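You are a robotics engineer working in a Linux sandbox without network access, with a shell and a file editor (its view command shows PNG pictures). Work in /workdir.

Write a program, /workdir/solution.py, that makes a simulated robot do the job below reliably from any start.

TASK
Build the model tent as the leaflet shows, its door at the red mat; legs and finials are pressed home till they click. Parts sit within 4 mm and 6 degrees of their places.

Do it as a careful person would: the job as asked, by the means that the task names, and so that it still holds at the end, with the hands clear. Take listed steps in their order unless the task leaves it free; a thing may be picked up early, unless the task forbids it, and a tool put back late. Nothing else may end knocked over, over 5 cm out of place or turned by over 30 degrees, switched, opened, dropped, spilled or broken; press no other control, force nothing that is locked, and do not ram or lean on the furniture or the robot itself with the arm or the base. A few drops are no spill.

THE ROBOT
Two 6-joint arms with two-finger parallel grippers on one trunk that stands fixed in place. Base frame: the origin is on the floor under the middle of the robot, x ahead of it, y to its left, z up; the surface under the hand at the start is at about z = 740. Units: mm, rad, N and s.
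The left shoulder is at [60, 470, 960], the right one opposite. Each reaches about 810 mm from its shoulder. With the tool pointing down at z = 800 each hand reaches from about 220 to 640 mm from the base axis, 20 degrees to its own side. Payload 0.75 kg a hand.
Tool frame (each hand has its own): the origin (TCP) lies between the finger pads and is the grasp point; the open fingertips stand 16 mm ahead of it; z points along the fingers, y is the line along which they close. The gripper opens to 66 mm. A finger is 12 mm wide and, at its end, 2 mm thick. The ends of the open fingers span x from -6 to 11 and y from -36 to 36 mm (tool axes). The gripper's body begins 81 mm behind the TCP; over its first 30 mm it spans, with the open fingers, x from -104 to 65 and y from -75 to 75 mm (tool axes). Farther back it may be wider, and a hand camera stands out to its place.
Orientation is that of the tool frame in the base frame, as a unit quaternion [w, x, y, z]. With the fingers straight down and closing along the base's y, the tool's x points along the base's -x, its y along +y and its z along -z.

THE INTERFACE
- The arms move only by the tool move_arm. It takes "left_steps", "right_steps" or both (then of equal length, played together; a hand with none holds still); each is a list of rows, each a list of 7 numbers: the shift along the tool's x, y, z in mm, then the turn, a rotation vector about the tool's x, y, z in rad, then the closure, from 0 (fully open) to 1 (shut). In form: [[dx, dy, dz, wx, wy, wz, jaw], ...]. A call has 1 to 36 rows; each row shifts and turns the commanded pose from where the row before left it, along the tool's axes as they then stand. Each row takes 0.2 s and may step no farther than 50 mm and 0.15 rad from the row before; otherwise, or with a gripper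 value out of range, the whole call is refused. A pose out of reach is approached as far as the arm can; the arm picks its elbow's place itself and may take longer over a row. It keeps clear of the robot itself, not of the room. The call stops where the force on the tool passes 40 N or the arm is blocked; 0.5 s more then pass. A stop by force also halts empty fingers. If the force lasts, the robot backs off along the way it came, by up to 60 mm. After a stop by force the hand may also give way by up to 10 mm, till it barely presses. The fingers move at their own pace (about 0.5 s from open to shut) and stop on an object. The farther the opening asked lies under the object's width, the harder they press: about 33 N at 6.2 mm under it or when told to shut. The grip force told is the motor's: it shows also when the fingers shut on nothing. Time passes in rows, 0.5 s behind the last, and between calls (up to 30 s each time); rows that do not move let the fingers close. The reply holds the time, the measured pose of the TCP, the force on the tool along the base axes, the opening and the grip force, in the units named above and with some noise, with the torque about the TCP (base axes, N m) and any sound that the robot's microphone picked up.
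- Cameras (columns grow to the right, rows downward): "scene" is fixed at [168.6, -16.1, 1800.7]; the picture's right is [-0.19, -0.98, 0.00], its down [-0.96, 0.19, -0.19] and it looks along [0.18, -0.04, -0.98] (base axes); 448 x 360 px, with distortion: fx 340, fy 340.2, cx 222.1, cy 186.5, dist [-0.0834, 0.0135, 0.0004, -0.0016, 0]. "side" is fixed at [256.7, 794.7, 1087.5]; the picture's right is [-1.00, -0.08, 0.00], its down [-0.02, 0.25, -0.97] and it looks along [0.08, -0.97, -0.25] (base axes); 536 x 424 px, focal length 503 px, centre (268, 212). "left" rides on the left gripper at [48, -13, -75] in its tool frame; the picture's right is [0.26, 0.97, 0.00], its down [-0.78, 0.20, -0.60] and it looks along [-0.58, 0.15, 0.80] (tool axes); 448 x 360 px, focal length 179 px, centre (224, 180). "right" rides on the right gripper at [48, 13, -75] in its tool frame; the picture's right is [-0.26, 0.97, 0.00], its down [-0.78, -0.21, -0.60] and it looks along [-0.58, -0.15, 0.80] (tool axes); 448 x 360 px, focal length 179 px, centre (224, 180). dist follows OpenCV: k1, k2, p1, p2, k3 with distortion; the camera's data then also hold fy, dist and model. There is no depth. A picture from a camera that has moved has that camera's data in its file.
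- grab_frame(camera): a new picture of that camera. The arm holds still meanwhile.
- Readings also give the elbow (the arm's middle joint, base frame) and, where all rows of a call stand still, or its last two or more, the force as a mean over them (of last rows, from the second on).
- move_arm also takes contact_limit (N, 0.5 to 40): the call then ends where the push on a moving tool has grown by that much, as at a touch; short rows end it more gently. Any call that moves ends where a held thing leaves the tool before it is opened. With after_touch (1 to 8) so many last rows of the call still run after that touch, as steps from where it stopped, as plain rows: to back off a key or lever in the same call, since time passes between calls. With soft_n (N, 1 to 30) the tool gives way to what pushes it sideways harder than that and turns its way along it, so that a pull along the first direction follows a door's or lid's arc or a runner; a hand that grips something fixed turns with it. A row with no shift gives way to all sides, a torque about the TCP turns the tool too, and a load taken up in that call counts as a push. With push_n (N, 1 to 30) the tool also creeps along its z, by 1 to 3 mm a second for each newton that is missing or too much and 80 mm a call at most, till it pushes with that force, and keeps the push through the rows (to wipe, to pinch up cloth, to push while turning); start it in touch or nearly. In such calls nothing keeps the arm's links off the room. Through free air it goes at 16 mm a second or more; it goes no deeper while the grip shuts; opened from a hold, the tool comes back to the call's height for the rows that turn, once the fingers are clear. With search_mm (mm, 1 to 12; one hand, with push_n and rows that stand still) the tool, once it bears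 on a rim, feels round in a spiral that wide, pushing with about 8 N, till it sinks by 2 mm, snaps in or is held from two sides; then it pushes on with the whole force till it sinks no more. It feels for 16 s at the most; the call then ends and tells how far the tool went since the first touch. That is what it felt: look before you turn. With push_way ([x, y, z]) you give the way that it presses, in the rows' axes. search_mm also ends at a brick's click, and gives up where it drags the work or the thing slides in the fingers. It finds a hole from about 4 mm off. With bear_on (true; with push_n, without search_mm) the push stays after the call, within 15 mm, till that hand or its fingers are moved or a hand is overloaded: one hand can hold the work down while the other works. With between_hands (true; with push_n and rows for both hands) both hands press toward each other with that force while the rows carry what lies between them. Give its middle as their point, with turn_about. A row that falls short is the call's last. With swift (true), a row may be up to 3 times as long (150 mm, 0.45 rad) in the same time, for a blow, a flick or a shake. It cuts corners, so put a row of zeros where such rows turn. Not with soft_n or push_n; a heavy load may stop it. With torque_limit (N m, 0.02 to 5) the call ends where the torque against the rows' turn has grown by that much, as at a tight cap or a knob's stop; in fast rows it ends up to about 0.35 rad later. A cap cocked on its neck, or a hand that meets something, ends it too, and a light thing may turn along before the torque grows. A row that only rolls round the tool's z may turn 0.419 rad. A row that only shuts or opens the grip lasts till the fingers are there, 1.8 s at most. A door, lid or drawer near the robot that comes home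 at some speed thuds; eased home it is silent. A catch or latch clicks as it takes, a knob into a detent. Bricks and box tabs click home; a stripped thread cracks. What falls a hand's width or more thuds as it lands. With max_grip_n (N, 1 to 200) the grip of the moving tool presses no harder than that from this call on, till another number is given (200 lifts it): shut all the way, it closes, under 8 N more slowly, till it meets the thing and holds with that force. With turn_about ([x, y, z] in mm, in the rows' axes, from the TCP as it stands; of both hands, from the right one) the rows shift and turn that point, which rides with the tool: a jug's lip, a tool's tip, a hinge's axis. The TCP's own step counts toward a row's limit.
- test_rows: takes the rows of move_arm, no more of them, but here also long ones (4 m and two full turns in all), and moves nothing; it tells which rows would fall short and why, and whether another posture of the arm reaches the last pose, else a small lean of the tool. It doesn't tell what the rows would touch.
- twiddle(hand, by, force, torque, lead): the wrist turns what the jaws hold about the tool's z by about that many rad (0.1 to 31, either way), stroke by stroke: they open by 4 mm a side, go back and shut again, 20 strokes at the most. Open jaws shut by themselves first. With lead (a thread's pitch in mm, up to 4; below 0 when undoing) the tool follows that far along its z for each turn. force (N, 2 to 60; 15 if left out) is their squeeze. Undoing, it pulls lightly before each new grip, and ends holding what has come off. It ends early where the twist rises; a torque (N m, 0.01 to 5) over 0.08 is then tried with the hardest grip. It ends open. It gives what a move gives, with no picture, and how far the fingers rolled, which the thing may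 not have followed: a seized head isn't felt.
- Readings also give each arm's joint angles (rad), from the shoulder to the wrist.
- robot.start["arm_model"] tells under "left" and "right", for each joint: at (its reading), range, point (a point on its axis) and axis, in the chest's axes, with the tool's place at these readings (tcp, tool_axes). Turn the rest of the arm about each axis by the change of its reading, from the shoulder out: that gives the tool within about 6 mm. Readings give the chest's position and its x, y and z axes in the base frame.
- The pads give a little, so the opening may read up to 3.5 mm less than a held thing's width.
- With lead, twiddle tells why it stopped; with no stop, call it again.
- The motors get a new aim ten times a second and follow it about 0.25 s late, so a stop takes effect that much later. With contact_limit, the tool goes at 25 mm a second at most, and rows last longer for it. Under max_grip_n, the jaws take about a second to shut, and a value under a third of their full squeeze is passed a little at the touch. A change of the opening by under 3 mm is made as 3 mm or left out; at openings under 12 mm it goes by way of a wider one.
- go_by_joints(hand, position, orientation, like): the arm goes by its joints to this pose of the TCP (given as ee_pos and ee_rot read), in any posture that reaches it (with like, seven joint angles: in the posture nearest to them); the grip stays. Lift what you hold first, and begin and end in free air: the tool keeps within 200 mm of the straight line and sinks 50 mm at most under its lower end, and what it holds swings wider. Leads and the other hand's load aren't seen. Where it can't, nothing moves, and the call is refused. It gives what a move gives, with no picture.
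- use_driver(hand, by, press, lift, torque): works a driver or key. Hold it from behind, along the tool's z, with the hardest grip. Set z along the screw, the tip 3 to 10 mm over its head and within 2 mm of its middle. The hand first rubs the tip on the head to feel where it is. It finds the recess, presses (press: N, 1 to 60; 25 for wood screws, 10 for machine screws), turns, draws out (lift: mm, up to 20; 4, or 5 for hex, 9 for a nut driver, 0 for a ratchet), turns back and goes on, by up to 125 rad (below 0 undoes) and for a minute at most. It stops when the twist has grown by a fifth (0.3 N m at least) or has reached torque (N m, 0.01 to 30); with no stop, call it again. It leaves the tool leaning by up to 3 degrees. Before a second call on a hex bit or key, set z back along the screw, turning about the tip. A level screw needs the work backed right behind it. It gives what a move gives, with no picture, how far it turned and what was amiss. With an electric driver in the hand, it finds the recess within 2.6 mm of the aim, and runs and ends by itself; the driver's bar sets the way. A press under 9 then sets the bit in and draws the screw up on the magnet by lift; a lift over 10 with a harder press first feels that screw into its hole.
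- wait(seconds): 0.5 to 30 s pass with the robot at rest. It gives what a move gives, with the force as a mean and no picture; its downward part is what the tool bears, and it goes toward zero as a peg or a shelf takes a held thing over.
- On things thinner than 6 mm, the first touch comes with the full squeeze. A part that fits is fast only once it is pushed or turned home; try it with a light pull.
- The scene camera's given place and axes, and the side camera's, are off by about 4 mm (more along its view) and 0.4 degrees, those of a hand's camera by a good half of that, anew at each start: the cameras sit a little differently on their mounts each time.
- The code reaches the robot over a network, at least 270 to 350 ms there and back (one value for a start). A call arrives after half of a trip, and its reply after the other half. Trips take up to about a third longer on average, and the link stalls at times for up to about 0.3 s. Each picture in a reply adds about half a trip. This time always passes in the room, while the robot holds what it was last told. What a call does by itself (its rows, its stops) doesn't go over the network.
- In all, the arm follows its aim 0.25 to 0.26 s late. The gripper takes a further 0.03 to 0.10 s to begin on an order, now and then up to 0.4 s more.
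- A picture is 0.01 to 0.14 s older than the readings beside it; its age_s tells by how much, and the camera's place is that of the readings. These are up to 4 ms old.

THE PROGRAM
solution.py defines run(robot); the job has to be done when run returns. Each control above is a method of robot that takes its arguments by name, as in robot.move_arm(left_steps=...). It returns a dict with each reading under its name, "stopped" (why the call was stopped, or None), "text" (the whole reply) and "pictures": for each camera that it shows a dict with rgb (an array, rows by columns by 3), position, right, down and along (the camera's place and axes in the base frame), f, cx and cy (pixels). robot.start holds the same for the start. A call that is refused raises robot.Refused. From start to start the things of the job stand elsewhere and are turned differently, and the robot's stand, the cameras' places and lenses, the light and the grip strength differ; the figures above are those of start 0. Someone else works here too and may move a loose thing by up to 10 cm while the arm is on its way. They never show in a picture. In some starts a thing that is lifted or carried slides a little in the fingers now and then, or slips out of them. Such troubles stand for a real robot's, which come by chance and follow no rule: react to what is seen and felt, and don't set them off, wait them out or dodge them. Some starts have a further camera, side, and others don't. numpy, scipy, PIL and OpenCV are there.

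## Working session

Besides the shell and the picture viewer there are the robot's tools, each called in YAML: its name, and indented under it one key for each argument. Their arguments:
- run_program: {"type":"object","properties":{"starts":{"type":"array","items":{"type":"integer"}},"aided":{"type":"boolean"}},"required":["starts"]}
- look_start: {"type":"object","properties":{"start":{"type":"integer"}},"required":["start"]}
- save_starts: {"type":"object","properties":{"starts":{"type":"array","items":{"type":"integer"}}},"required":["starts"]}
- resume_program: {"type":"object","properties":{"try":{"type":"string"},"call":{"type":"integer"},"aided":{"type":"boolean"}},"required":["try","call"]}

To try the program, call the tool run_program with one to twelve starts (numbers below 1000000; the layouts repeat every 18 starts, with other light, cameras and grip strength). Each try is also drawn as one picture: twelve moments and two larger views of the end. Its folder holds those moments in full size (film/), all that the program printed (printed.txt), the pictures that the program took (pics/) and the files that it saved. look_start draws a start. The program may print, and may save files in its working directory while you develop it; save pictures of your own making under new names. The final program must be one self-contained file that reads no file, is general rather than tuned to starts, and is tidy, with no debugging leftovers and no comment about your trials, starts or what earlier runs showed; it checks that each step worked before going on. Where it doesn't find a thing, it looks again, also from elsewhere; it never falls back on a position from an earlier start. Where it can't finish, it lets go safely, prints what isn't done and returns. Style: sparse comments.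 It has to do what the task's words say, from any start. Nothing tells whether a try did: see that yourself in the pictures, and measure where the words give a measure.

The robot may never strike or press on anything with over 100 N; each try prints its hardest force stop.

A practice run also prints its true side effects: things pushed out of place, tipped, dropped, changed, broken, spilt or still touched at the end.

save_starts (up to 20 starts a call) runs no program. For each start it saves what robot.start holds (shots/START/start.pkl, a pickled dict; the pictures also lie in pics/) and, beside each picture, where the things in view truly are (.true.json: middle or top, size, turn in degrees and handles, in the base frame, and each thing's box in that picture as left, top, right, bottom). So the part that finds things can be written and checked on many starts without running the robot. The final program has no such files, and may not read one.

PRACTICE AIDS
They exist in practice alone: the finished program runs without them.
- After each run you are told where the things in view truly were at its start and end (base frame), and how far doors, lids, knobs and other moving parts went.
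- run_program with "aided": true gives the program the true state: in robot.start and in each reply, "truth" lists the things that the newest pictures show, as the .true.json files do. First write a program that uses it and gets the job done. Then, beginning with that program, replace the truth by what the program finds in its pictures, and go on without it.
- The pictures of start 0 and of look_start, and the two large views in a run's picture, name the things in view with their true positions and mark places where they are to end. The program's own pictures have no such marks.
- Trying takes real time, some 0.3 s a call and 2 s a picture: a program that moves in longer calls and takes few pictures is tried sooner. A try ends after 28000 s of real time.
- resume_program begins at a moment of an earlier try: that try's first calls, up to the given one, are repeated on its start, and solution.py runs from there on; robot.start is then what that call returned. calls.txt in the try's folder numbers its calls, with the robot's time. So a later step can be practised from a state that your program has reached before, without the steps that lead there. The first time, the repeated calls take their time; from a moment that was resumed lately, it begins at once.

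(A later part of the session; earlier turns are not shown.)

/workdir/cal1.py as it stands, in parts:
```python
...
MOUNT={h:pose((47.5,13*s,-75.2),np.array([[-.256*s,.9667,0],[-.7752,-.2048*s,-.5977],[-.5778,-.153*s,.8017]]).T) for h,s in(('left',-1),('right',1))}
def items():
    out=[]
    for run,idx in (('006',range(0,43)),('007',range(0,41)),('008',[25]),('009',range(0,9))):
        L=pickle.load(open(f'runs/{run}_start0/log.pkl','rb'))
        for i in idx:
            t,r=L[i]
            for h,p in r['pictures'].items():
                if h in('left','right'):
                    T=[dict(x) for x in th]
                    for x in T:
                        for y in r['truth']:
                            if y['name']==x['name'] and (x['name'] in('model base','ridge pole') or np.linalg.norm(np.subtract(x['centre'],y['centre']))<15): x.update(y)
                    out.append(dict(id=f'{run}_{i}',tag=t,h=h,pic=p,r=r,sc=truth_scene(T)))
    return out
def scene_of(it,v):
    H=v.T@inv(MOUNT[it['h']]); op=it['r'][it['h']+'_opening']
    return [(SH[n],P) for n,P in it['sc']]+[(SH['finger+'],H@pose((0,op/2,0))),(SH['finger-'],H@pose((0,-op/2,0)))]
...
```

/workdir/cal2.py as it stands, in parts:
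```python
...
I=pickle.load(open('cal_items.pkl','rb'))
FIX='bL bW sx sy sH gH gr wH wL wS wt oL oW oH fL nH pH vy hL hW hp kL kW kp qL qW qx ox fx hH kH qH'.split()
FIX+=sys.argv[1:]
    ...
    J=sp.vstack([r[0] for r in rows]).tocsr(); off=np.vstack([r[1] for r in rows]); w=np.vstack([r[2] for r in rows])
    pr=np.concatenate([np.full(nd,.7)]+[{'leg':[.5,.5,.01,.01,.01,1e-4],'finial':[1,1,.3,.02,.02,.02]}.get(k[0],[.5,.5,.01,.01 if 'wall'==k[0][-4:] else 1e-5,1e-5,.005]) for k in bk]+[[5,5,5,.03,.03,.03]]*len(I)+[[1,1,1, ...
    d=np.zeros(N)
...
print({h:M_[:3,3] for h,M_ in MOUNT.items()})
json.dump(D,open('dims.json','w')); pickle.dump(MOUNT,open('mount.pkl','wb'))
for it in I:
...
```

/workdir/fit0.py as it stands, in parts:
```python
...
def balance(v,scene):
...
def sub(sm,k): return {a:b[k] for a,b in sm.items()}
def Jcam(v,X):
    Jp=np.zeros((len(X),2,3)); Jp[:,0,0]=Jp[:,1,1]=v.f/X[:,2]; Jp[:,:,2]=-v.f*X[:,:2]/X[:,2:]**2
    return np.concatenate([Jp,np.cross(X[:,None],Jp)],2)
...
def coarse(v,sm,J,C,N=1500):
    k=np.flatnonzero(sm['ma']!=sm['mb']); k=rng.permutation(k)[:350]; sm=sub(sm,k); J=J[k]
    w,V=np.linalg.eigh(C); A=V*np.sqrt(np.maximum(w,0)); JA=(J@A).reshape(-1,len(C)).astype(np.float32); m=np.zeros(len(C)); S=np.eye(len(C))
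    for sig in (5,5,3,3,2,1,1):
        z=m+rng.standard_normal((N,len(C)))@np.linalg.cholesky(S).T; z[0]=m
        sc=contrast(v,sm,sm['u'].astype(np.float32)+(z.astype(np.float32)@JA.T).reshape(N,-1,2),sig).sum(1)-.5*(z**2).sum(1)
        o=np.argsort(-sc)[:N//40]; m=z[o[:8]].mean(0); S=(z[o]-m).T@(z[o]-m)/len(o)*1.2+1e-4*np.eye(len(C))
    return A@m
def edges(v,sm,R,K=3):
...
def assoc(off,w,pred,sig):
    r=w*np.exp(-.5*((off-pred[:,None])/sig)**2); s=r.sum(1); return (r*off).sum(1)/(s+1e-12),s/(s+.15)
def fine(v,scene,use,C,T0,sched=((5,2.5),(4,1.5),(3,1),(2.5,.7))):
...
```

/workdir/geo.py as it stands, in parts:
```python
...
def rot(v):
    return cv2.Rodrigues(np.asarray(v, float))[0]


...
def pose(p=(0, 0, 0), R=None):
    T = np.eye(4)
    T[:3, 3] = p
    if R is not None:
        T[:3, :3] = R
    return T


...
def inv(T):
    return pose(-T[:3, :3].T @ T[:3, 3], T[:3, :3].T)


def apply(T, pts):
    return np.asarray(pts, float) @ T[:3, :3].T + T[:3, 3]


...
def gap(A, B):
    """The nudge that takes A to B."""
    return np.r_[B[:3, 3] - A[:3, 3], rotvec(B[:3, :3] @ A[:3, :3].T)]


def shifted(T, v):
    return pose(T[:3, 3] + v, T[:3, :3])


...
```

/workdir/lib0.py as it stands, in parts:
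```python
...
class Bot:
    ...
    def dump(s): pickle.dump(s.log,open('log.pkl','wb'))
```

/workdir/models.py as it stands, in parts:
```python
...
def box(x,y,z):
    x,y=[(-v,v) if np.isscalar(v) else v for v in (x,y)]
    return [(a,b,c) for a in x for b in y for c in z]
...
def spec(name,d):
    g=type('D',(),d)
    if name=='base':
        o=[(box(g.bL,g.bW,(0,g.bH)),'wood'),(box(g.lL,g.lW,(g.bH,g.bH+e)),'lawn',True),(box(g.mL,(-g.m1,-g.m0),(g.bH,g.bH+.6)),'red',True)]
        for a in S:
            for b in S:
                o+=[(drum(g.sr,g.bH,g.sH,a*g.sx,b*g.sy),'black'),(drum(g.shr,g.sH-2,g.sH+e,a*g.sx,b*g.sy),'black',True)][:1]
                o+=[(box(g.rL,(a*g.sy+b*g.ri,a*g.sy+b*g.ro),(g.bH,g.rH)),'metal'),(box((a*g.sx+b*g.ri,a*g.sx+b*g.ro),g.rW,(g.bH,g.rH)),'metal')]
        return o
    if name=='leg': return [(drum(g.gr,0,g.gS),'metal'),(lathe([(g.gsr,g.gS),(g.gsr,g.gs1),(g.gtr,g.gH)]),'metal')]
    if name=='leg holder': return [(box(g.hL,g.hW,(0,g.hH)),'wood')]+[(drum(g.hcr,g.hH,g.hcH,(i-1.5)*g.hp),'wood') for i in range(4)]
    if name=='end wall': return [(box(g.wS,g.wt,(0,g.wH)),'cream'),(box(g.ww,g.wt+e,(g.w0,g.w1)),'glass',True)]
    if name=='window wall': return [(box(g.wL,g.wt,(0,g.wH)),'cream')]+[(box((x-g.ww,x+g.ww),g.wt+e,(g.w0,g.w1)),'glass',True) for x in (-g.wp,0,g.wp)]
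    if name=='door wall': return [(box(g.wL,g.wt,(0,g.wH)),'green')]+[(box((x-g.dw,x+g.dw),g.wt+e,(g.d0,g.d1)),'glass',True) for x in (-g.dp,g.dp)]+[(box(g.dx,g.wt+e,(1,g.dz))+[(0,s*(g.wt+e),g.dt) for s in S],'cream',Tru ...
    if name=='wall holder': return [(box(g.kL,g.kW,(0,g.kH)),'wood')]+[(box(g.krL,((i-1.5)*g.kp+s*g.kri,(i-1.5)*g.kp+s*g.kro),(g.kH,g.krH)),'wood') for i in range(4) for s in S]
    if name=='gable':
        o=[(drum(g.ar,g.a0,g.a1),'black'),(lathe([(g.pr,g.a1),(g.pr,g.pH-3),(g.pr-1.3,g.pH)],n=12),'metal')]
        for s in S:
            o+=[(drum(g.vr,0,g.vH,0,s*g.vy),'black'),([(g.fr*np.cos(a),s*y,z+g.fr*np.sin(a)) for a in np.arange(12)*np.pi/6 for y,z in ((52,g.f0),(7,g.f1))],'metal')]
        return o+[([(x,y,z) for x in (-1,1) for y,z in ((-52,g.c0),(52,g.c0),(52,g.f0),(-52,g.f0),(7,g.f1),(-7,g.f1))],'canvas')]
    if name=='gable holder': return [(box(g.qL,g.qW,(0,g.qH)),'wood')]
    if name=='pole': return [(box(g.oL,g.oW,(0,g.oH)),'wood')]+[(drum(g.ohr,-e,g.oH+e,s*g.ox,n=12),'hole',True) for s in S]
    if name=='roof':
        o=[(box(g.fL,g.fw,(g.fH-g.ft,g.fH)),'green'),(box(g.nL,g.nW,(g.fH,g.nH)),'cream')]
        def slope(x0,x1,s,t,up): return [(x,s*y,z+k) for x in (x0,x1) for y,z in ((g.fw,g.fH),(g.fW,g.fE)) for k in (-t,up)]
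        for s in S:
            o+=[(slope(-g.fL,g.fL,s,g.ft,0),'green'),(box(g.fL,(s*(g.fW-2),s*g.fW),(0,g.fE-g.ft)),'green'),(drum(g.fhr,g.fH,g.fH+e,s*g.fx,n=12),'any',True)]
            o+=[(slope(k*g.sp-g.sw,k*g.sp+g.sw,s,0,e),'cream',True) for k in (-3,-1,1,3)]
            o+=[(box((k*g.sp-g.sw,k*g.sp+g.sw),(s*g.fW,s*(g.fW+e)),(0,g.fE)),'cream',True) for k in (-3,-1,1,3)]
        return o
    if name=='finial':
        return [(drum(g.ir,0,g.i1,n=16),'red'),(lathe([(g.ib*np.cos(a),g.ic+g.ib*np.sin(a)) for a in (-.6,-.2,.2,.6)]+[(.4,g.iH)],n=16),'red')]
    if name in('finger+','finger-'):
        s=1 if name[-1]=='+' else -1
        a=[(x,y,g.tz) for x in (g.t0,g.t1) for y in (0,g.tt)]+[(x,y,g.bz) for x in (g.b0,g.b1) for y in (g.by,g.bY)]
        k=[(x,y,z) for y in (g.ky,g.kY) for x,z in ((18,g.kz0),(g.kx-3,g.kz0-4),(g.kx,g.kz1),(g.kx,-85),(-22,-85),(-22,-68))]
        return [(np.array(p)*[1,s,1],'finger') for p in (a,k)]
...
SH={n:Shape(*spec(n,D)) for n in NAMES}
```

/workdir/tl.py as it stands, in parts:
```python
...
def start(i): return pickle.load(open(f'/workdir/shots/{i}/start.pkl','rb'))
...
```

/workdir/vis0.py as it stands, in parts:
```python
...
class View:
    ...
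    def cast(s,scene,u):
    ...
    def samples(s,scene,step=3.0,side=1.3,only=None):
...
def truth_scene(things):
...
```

View /workdir/v/a.png

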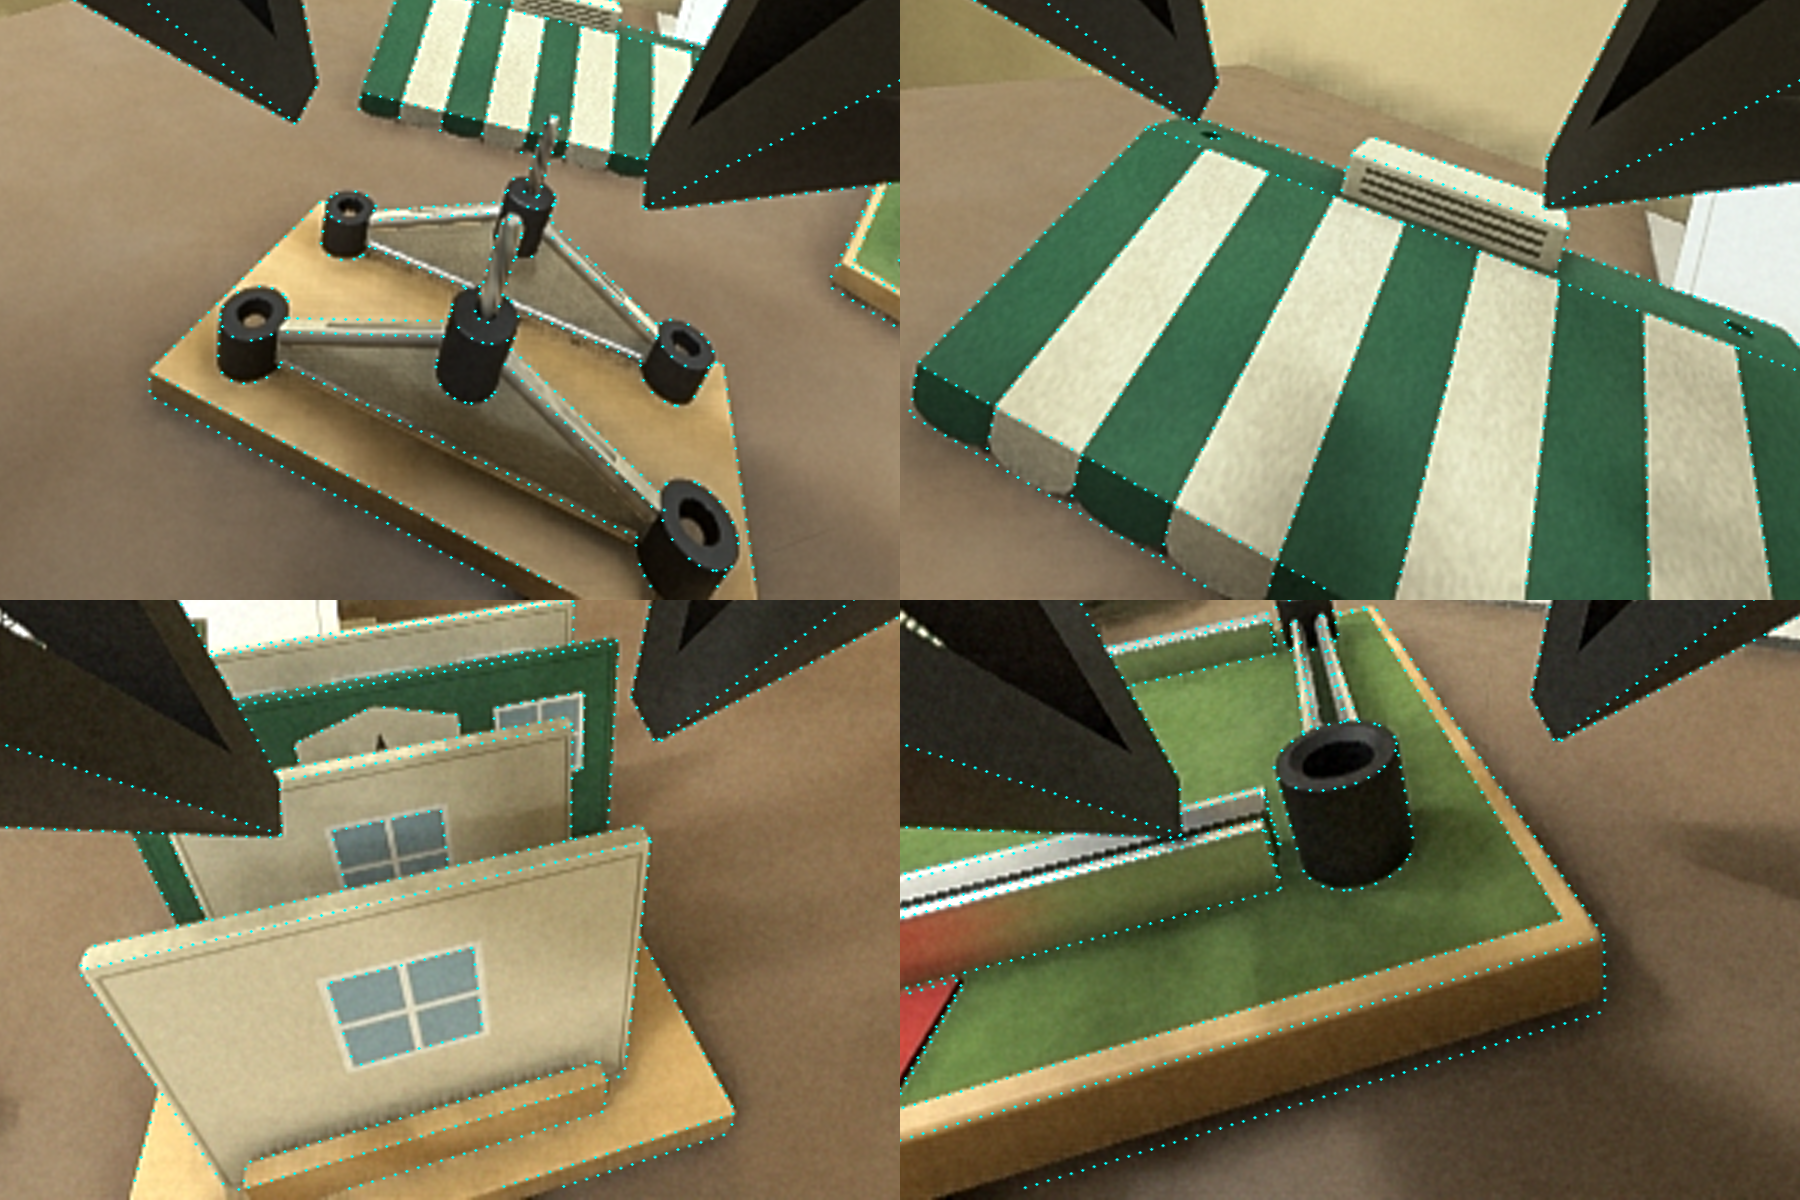

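```bash
cd /workdir; python3 - <<'E'
import json
s=open('models.py').read()
s=s.replace("(box(g.bL,g.bW,(0,g.bH)),'wood')","(box(g.bL,g.bW,(g.bz0,g.bH)),'wood')").replace("D=dict(","D=dict(bz0=1.5,qz0=1,hz0=1,kz=1,oz0=.5,ri0=2.5,rH0=25,")
s=s.replace("(0,g.qH)","(g.qz0,g.qH)").replace("(0,g.hH)","(g.hz0,g.hH)").replace("(0,g.kH)","(g.kz,g.kH)").replace("(0,g.oH)","(g.oz0,g.oH)")
s=s.replace("""o+=[(box(g.rL,(a*g.sy+b*g.ri,a*g.sy+b*g.ro),(g.bH,g.rH)),'metal'),(box((a*g.sx+b*g.ri,a*g.sx+b*g.ro),g.rW,(g.bH,g.rH)),'metal')]""",
"""sec=[(g.ri0,g.bH),(g.ro,g.bH),(g.ro,g.rH),(g.ri,g.rH),(g.ri0,g.rH0)]
                o+=[([(c*g.rL,a*g.sy+b*w,z) for c in S for w,z in sec],'metal'),([(a*g.sx+b*w,c*g.rW,z) for c in S for w,z in sec],'metal')]""")
s=s.replace("(0,g.fE-g.ft)","(1,g.fE-.3)").replace("(0,g.fE)),'cream'","(1,g.fE)),'cream'")
open('models.py','w').write(s)
D=json.load(open('dims.json')); D.update(ib=8.5,iH=27,ir=7,i1=14,ic=18,ft=2,ri=4.7,fr=2.5); json.dump(D,open('dims.json','w'))
E
sed -i "s/sx sy sH gH/sx sy gH/; s/ hH kH qH'/ ib iH ft'/; s/\[.5,.5,.01,.01 if/[.5,.5,.05,.01 if/" cal2.py
python3 - <<'E'
import sys; sys.path.insert(0,'/workdir')
from cal1 import *
I=pickle.load(open('cal_items.pkl','rb'))
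for it in I:
    for e in it['sc']:
        if e[0]=='finial': e[1]=shifted(e[1],[0,0,748-apply(e[1],[0,0,13.5])[2]])
pickle.dump(I,open('cal_items.pkl','wb'))
E
python3 cal2.py bH | tail -3
cat > cal3.py <<'E'
from cal1 import *
import glob,cal1
out=[]
for i in range(18):
    st=start(i); T={}
    for f in glob.glob(f'shots/{i}/pics/*.true.json'):
        for x in json.load(open(f))['things']: T[(x['name'],tuple(x['centre']))]=x
    sc0=truth_scene(T.values())
    for h,p in st['pictures'].items():
        v=View(p); T0=v.T.copy(); use=range(len(sc0)); it=dict(id=f'{i}{h}',h=h,pic=p,r=st,sc=sc0)
        hand=h in MOUNT
        S_=lambda: scene_of(it,v) if hand else [(SH[n],P) for n,P in sc0]
        balance(v,S_()); C=np.diag([6,6,6,.05,.05,.05] if hand else [4,4,8,.007,.007,.007])**2
        if hand:
            H=pose(st[h+'_ee_pos'],q2R(st[h+'_ee_rot'])); op=st[h+'_opening']; fs=[(SH['finger+'],H@pose((0,op/2,0))),(SH['finger-'],H@pose((0,-op/2,0)))]
            for R,sig in ((12,6),(8,3),(4,1.5),(3,.7)):
                sm=v.samples(fs); sm=sub(sm,(sm['ma']!=sm['mb'])&(sm['u'][:,1]<300)); sm['ma']=np.where(sm['ma']==1,0,sm['ma']); sm['mb']=np.where(sm['mb']==1,0,sm['mb']); off,w=edges(v,sm,R); J=-(sm['n'][:,None]@Jcam(v,sm['X']))[:,0][:,:3]; d=np.zeros(3)
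                for k in range(5): y,a=assoc(off,w,J@d,sig); d=np.linalg.solve(J.T@(J*a[:,None])+np.eye(3)*.01,J.T@(a*y))
                v.T=v.T@pose(d)
            MOUNT[h]=inv(H)@v.T; it['dm']=(inv(T0)@v.T)[:3,3]; it['mount']=MOUNT[h]; it['m0']=inv(H)@T0; v.T=T0.copy()
        for k in range(2):
            sm=v.samples(S_(),only=use); d=coarse(v,sm,-Jcam(v,sm['X']),C/(1+3*k)); v.T=v.T@pose(d[:3],rot(d[3:])); balance(v,S_())
        sm=fine(v,S_(),use,C,T0); it['T']=v.T; g=gap(T0,v.T)
        print(it['id'],g[:3],np.degrees(g[3:]),sm['a'].mean().round(2),v.cast_,it.get('dm',''),it['m0'][:3,3] if hand else '',it['mount'][:3,3] if hand else '')
        u=np.mgrid[0:v.size[1],0:v.size[0]][::-1].reshape(2,-1).T.astype(float); mat=v.cast(S_(),u)[1].reshape(v.size[::-1]).astype(np.uint8)
        k=np.ones((3,3),np.uint8); pure=cv2.erode(mat,k)==cv2.dilate(mat,k); it['F']=v.F[pure].astype(np.float32)[::2]; it['mat']=mat[pure][::2]; it['a']=sm['a'].mean()
        out.append(it)
pickle.dump(out,open('cal_starts.pkl','wb'))
for h in('left','right'):
    m=np.array([it['mount'][:3,3] for it in out if it['h']==h]); m0=np.array([it['m0'][:3,3] for it in out if it['h']==h]); print(h,m.mean(0),m.std(0),m0.mean(0),m0.std(0),(m-m0).std(0))
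E
python3 cal3.py > cal3.txt; grep -E "left|right" cal3.txt | head -14; tail -2 cal3.txt; grep scene cal3.txt | head -8
```

```text
7 0.665 0.272
bz0=3.27 qz0=0.40 hz0=0.55 kz=0.17 oz0=0.54 ri0=2.25 rH0=23.37 lL=116.11 lW=85.93 mL=26.14 m0=67.62 m1=85.19 sr=10.40 sH=35.04 shr=6.50? ri=3.94 ro=5.82 rH=28.28 rL=76.05 rW=45.94 gS=86.25 gsr=4.14 gs1=97.09? gtr=2.77 hH=9.95 hcr=10.98 hcH=25.90 ww=13.47 w0=36.22 w1=64.34 wp=46.92 dp=51.72 dw=15.24 d0=34.16 d1=66.13 dx=25.12 dz=66.01? dt=74.16 dxx=18.87? dzz=55.01? kH=9.75 krL=40.08 kri=3.07 kro=7.35 krH=23.73 vr=8.95 vH=16.74 vhr=4.60? ar=7.94 a0=30.12 a1=49.59 pr=2.47 f0=16.34 f1=40.62 fr=1.83 c0=3.85 qH=9.79 ohr=3.28 fw=12.86 fH=60.53 fW=82.84 fE=14.59 nL=34.59 nW=11.98 fhr=3.71 sp=24.02 sw=12.09 ir=7.73 i1=13.26 ic=18.35 t0=0.87 t1=10.96 tz=10.11? tt=1.44 b0=-24.54? b1=25.90? bz=-64.25? by=6.72 bY=33.54? kx=27.92? kz0=-42.36? kz1=-53.25? ky=14.32? kY=29.56?
{'left': array([ 52.65, -13.14, -80.47]), 'right': array([ 47.03,  10.78, -76.57])}
0right [ 5.23 -3.65 -2.34] [-1.51  1.8   1.66] 0.69 [ 0.05 -0.06 -0.01] [-1.62  1.02 -0.42] [ 47.18  12.34 -75.6 ] [ 47.05  10.63 -76.54]
0left [-2.45 -1.37  4.36] [-3.37  1.51  3.57] 0.68 [-0.05 -0.11 -0.06] [ 0.86 -0.31 -7.02] [ 48.02 -12.99 -75.07] [ 52.53 -13.31 -80.52]
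1right [-10.49   0.6    5.33] [ 2.85 -0.26  2.8 ] 0.66 [-0.17 -0.01  0.03] [ -0.29   0.56 -13.23] [ 47.08  12.58 -75.68] [ 54.34  14.19 -86.65]
1left [-5.08 -0.6   2.64] [-3.39 -0.16  1.51] 0.69 [-0.05 -0.05 -0.02] [ 2.14  1.08 -7.7 ] [ 47.9  -13.45 -74.9 ] [ 52.05 -12.36 -81.73]
2right [ 2.15 -6.6   0.91] [-0.39  2.31  4.26] 0.64 [-0.02  0.04  0.06] [-0.12  0.5  -5.01] [ 47.88  12.29 -75.72] [ 50.41  12.84 -80.04]
2left [ 3.19  1.74 -2.48] [0.66 2.11 0.02] 0.72 [-0.06 -0.04 -0.03] [-1.94 -1.5  -4.06] [ 47.88 -11.99 -75.32] [ 50.89 -14.79 -77.68]
3right [ 5.03 -0.33 -5.48] [-0.22  0.55 -3.37] 0.6 [ 0.   -0.04 -0.01] [-0.26 -0.99  0.93] [ 47.43  11.94 -75.84] [ 47.73  11.74 -74.5 ]
3left [-1.16  3.66 -1.46] [-4.11  0.73 -0.11] 0.68 [ 0.09 -0.07 -0.01] [ 2.3   2.28 -1.42] [ 48.03 -12.19 -75.02] [ 47.67  -9.72 -77.52]
4right [1.39 3.83 1.36] [ 0.64 -0.03 -1.14] 0.66 [-0.04 -0.01  0.03] [ 1.19  2.65 -6.45] [ 47.96  12.19 -75.52] [ 49.31  13.79 -82.28]
4left [ 2.77  0.75 -1.2 ] [-0.67  1.48  1.8 ] 0.69 [-0.19 -0.    0.  ] [ 0.1   1.46 -2.91] [ 47.88 -12.09 -75.12] [ 48.44 -12.15 -78.32]
5right [ 1.07 -2.38  1.91] [ 4.65  1.58 -3.98] 0.71 [ 0.01 -0.1  -0.04] [-0.75 -0.45 -6.02] [ 47.06  12.64 -75.81] [ 51.08  12.93 -80.37]
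5left [-2.02  4.13  2.81] [-1.53  0.85  1.99] 0.7 [-0.17 -0.05 -0.02] [ 4.8   1.96 -5.8 ] [ 47.27 -13.59 -75.09] [ 50.33  -9.43 -80.91]
6right [-1.49  2.26  1.63] [-2.26 -0.97 -0.41] 0.67 [-0.07 -0.01  0.05] [ -0.48   0.58 -11.49] [ 47.23  13.34 -75.81] [ 53.53  14.51 -85.38]
6left [ 0.4  -3.97 -0.69] [ 1.3  -1.45  1.38] 0.65 [ 0.08 -0.02  0.03] [-0.67  2.38 -6.45] [ 47.07 -13.34 -75.16] [ 48.76 -14.48 -81.76]
left [ 50.02 -12.27 -80.25] [1.69 1.59 1.66] [ 47.77 -12.65 -75.08] [0.35 0.63 0.15] [1.8  1.68 1.72]
right [ 50.66  12.59 -80.78] [2.09 1.21 3.04] [ 47.59  12.53 -75.68] [0.4  0.4  0.17] [2.23 1.07 2.99]
0scene [  3.56  -0.29 -11.28] [ 0.27 -0.3   0.03] 0.59 [-0.13  0.06  0.03]   
1scene [-3.03 -3.86  5.61] [-0.02  0.05 -0.5 ] 0.57 [-0.27 -0.02  0.02]   
2scene [ 2.04  0.83 -4.94] [-0.12  0.1  -0.03] 0.61 [-0.22 -0.02  0.03]   
3scene [ 2.07  2.04 -3.7 ] [ 0.53 -0.23 -0.25] 0.53 [-0.12 -0.02 -0.01]   
4scene [-2.24  2.61  1.41] [-0.05  0.29  0.14] 0.66 [-0.06 -0.05 -0.02]   
5scene [-1.59 -0.89  1.32] [ 0.14  0.11 -0.1 ] 0.67 [-0.15 -0.12 -0.06]   
6scene [-0.3   1.21  5.29] [ 0.23 -0.16 -0.04] 0.56 [-0.11 -0.04  0.01]   
7scene [-1.15  1.17 -0.35] [ 0.06  0.23 -0.1 ] 0.52 [-0.23 -0.05 -0.01]   
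```

```bash
cd /workdir; ls -la; wc -l *.py; cat geo.py models.py
```

```text
total 312972
drwxr-xr-x  8 agent agent      4096 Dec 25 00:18 .
drwxr-xr-x 22 root  root       4096 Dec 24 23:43 ..
drwxr-xr-x  2 agent agent      4096 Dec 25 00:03 __pycache__
-rw-r--r--  1 agent agent      1925 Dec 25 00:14 cal1.py
-rw-r--r--  1 agent agent      3538 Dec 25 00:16 cal2.py
-rw-r--r--  1 agent agent      2316 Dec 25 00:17 cal3.py
-rw-r--r--  1 agent agent      7840 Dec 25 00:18 cal3.txt
-rw-r--r--  1 agent agent 203479297 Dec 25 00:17 cal_items.pkl
-rw-r--r--  1 agent agent 116882781 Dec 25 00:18 cal_starts.pkl
-rw-r--r--  1 agent agent      2470 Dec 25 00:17 dims.json
-rw-r--r--  1 agent agent       652 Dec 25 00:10 fing.py
-rw-r--r--  1 agent agent      1102 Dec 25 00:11 fing2.py
-rw-r--r--  1 agent agent      4513 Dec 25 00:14 fit0.py
-rw-r--r--  1 agent agent      2429 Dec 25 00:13 geo.py
-rw-r--r--  1 agent agent      1395 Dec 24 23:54 kin.py
-rw-r--r--  1 agent agent      3464 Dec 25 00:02 lib0.py
-rw-r--r--  1 agent agent      5032 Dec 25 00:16 models.py
-rw-r--r--  1 agent agent       457 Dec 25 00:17 mount.pkl
drwxr-xr-x  2 agent agent      4096 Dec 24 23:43 pics
drwxr-xr-x 10 agent agent      4096 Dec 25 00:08 runs
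drwxr-xr-x 20 agent agent      4096 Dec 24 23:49 shots
-rw-r--r--  1 agent agent       912 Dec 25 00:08 solution.py
drwxr-xr-x  3 agent agent      4096 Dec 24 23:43 start0
-rw-r--r--  1 agent agent       710 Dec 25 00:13 t1.py
-rw-r--r--  1 agent agent      1134 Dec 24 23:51 tl.py
drwxr-xr-x  2 agent agent      4096 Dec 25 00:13 v
-rw-r--r--  1 agent agent      5055 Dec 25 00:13 vis0.py
   33 cal1.py
   48 cal2.py
   30 cal3.py
   14 fing.py
   13 fing2.py
   63 fit0.py
   86 geo.py
   30 kin.py
   58 lib0.py
   64 models.py
   26 solution.py
   12 t1.py
   23 tl.py
   75 vis0.py
  575 total
import numpy as np
import cv2
from scipy.spatial import ConvexHull
from scipy.spatial.transform import Rotation

# ---------------------------------------------------------------- geometry

UP = np.array([0.0, 0.0, 1.0])


def rot(v):
    return cv2.Rodrigues(np.asarray(v, float))[0]


def rotvec(R):
    return Rotation.from_matrix(R).as_rotvec()


def unit(v):
    return np.asarray(v, float) / max(np.linalg.norm(v), 1e-12)


def pose(p=(0, 0, 0), R=None):
    T = np.eye(4)
    T[:3, 3] = p
    if R is not None:
        T[:3, :3] = R
    return T


def flat(x, y, z, yaw=0.0):
    return pose((x, y, z), rot([0, 0, yaw]))


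def inv(T):
    return pose(-T[:3, :3].T @ T[:3, 3], T[:3, :3].T)


def apply(T, pts):
    return np.asarray(pts, float) @ T[:3, :3].T + T[:3, 3]


def yaw_of(T):
    return np.arctan2(T[1, 0] - T[0, 1], T[0, 0] + T[1, 1])


def wrap(a, period=2 * np.pi):
    return (a + period / 2) % period - period / 2


def nudge(T, d):
    """T shifted by d[:3] and turned about its own origin by d[3:], both along the outer axes."""
    return pose(T[:3, 3] + d[:3], rot(d[3:]) @ T[:3, :3])


def gap(A, B):
    """The nudge that takes A to B."""
    return np.r_[B[:3, 3] - A[:3, 3], rotvec(B[:3, :3] @ A[:3, :3].T)]


def shifted(T, v):
    return pose(T[:3, 3] + v, T[:3, :3])


class Solid:
    """A convex body of one material."""

    def __init__(self, pts, material, paint=False):
        self.pts, self.material, self.paint = np.array(pts, float), material, paint
        hull = ConvexHull(self.pts)
        same = np.abs(hull.equations[:, None] - hull.equations[None]).max(2) < 1e-5
        first, face = np.unique(same.argmax(1), return_inverse=True)
        self.planes = hull.equations[first]
        edges = [(*np.delete(tri, k), face[i], face[j]) for i, tri in enumerate(hull.simplices)
                 for k, j in enumerate(hull.neighbors[i]) if face[i] < face[j]]
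        self.edges = np.array(edges)


class Shape:
    def __init__(self, *solids):
        self.solids = [Solid(*s) for s in solids]
        self.pts = np.vstack([s.pts for s in self.solids])
        self.first = np.cumsum([0] + [len(s.pts) for s in self.solids])[:-1]
        self.ends = np.vstack([s.edges[:, :2] + k for s, k in zip(self.solids, self.first)])
        self.normals = np.vstack([s.planes[s.edges[:, 2:], :3] for s in self.solids])
        self.crease = (self.normals[:, 0] * self.normals[:, 1]).sum(1) < 0.8
from geo import *
MATS=['any','table','wood','lawn','red','black','hole','metal','cream','green','glass','canvas','finger','shine']
M={m:i for i,m in enumerate(MATS)}
D=dict(bz0=1.5,qz0=1,hz0=1,kz=1,oz0=.5,ri0=2.5,rH0=25,bH=15,bL=120,bW=90,lL=116,lW=86,mL=25,m0=68,m1=87,sx=90,sy=60,sr=11,sH=35,shr=6.5,ri=2.5,ro=5.5,rH=28,rL=77,rW=47,
 gr=6,gS=86,gsr=4,gs1=96,gtr=2.3,gH=100,
 hL=85,hW=18,hH=10,hp=42,hcr=10,hcH=26,
 wH=82,wL=78,wS=48,wt=2,ww=13,w0=36,w1=62,wp=48,dp=52,dw=13,d0=36,d1=62,dx=24,dz=58,dt=70,dxx=10,dzz=50,
 kL=70,kW=72,kH=10,kp=38,krL=35,kri=3,kro=7,krH=24,
 vy=60,vr=9,vH=16,vhr=4.6,ar=8,a0=28,a1=48,pr=3,pH=77,f0=12,f1=38,fr=3,c0=4,
 qL=80,qW=42,qH=10,qx=25.5,
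 oL=101,oW=8,oH=12,ohr=3.6,ox=90,
 fL=108,fw=14,fH=62,fW=83,fE=16,ft=3,nL=30,nW=10,nH=76,fhr=4,fx=90,sp=24,sw=12,
 ir=7,i1=14,ib=8.5,ic=17,iH=27,
 t0=0,t1=11,tz=15,tt=2,b0=-22,b1=25,bz=-68,by=3,bY=25,kx=30,kz0=-44,kz1=-56,ky=8,kY=30)
def box(x,y,z):
    x,y=[(-v,v) if np.isscalar(v) else v for v in (x,y)]
    return [(a,b,c) for a in x for b in y for c in z]
def lathe(profile,x=0,y=0,n=20):
    a=np.arange(n)*2*np.pi/n
    return np.vstack([np.c_[x+r*np.cos(a),y+r*np.sin(a),np.full(n,z)] for r,z in profile])
def drum(r,z0,z1,x=0,y=0,n=20): return lathe([(r,z0),(r,z1)],x,y,n)
S=(-1,1); e=0.05
def spec(name,d):
    g=type('D',(),d)
    if name=='base':
        o=[(box(g.bL,g.bW,(g.bz0,g.bH)),'wood'),(box(g.lL,g.lW,(g.bH,g.bH+e)),'lawn',True),(box(g.mL,(-g.m1,-g.m0),(g.bH,g.bH+.6)),'red',True)]
        for a in S:
            for b in S:
                o+=[(drum(g.sr,g.bH,g.sH,a*g.sx,b*g.sy),'black'),(drum(g.shr,g.sH-2,g.sH+e,a*g.sx,b*g.sy),'black',True)][:1]
                sec=[(g.ri0,g.bH),(g.ro,g.bH),(g.ro,g.rH),(g.ri,g.rH),(g.ri0,g.rH0)]
                o+=[([(c*g.rL,a*g.sy+b*w,z) for c in S for w,z in sec],'metal'),([(a*g.sx+b*w,c*g.rW,z) for c in S for w,z in sec],'metal')]
        return o
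    if name=='leg': return [(drum(g.gr,0,g.gS),'metal'),(lathe([(g.gsr,g.gS),(g.gsr,g.gs1),(g.gtr,g.gH)]),'metal')]
    if name=='leg holder': return [(box(g.hL,g.hW,(g.hz0,g.hH)),'wood')]+[(drum(g.hcr,g.hH,g.hcH,(i-1.5)*g.hp),'wood') for i in range(4)]
    if name=='end wall': return [(box(g.wS,g.wt,(0,g.wH)),'cream'),(box(g.ww,g.wt+e,(g.w0,g.w1)),'glass',True)]
    if name=='window wall': return [(box(g.wL,g.wt,(0,g.wH)),'cream')]+[(box((x-g.ww,x+g.ww),g.wt+e,(g.w0,g.w1)),'glass',True) for x in (-g.wp,0,g.wp)]
    if name=='door wall': return [(box(g.wL,g.wt,(0,g.wH)),'green')]+[(box((x-g.dw,x+g.dw),g.wt+e,(g.d0,g.d1)),'glass',True) for x in (-g.dp,g.dp)]+[(box(g.dx,g.wt+e,(1,g.dz))+[(0,s*(g.wt+e),g.dt) for s in S],'cream',True),([(x,s*(g.wt+2*e),z) for s in S for x,z in((-g.dxx,1),(g.dxx,1),(0,g.dzz))],'black',True)]
    if name=='wall holder': return [(box(g.kL,g.kW,(g.kz,g.kH)),'wood')]+[(box(g.krL,((i-1.5)*g.kp+s*g.kri,(i-1.5)*g.kp+s*g.kro),(g.kH,g.krH)),'wood') for i in range(4) for s in S]
    if name=='gable':
        o=[(drum(g.ar,g.a0,g.a1),'black'),(lathe([(g.pr,g.a1),(g.pr,g.pH-3),(g.pr-1.3,g.pH)],n=12),'metal')]
        for s in S:
            o+=[(drum(g.vr,0,g.vH,0,s*g.vy),'black'),([(g.fr*np.cos(a),s*y,z+g.fr*np.sin(a)) for a in np.arange(12)*np.pi/6 for y,z in ((52,g.f0),(7,g.f1))],'metal')]
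        return o+[([(x,y,z) for x in (-1,1) for y,z in ((-52,g.c0),(52,g.c0),(52,g.f0),(-52,g.f0),(7,g.f1),(-7,g.f1))],'canvas')]
    if name=='gable holder': return [(box(g.qL,g.qW,(g.qz0,g.qH)),'wood')]
    if name=='pole': return [(box(g.oL,g.oW,(g.oz0,g.oH)),'wood')]+[(drum(g.ohr,-e,g.oH+e,s*g.ox,n=12),'hole',True) for s in S]
    if name=='roof':
        o=[(box(g.fL,g.fw,(g.fH-g.ft,g.fH)),'green'),(box(g.nL,g.nW,(g.fH,g.nH)),'cream')]
        def slope(x0,x1,s,t,up): return [(x,s*y,z+k) for x in (x0,x1) for y,z in ((g.fw,g.fH),(g.fW,g.fE)) for k in (-t,up)]
        for s in S:
            o+=[(slope(-g.fL,g.fL,s,g.ft,0),'green'),(box(g.fL,(s*(g.fW-2),s*g.fW),(1,g.fE-.3)),'green'),(drum(g.fhr,g.fH,g.fH+e,s*g.fx,n=12),'any',True)]
            o+=[(slope(k*g.sp-g.sw,k*g.sp+g.sw,s,0,e),'cream',True) for k in (-3,-1,1,3)]
            o+=[(box((k*g.sp-g.sw,k*g.sp+g.sw),(s*g.fW,s*(g.fW+e)),(1,g.fE)),'cream',True) for k in (-3,-1,1,3)]
        return o
    if name=='finial':
        return [(drum(g.ir,0,g.i1,n=16),'red'),(lathe([(g.ib*np.cos(a),g.ic+g.ib*np.sin(a)) for a in (-.6,-.2,.2,.6)]+[(.4,g.iH)],n=16),'red')]
    if name in('finger+','finger-'):
        s=1 if name[-1]=='+' else -1
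        a=[(x,y,g.tz) for x in (g.t0,g.t1) for y in (0,g.tt)]+[(x,y,g.bz) for x in (g.b0,g.b1) for y in (g.by,g.bY)]
        k=[(x,y,z) for y in (g.ky,g.kY) for x,z in ((18,g.kz0),(g.kx-3,g.kz0-4),(g.kx,g.kz1),(g.kx,-85),(-22,-85),(-22,-68))]
        return [(np.array(p)*[1,s,1],'finger') for p in (a,k)]
NAMES=['base','leg','leg holder','end wall','window wall','door wall','wall holder','gable','gable holder','pole','roof','finial','finger+','finger-']
import os,json
if os.path.exists('/workdir/dims.json'): D.update(json.load(open('/workdir/dims.json')))
SH={n:Shape(*spec(n,D)) for n in NAMES}
```

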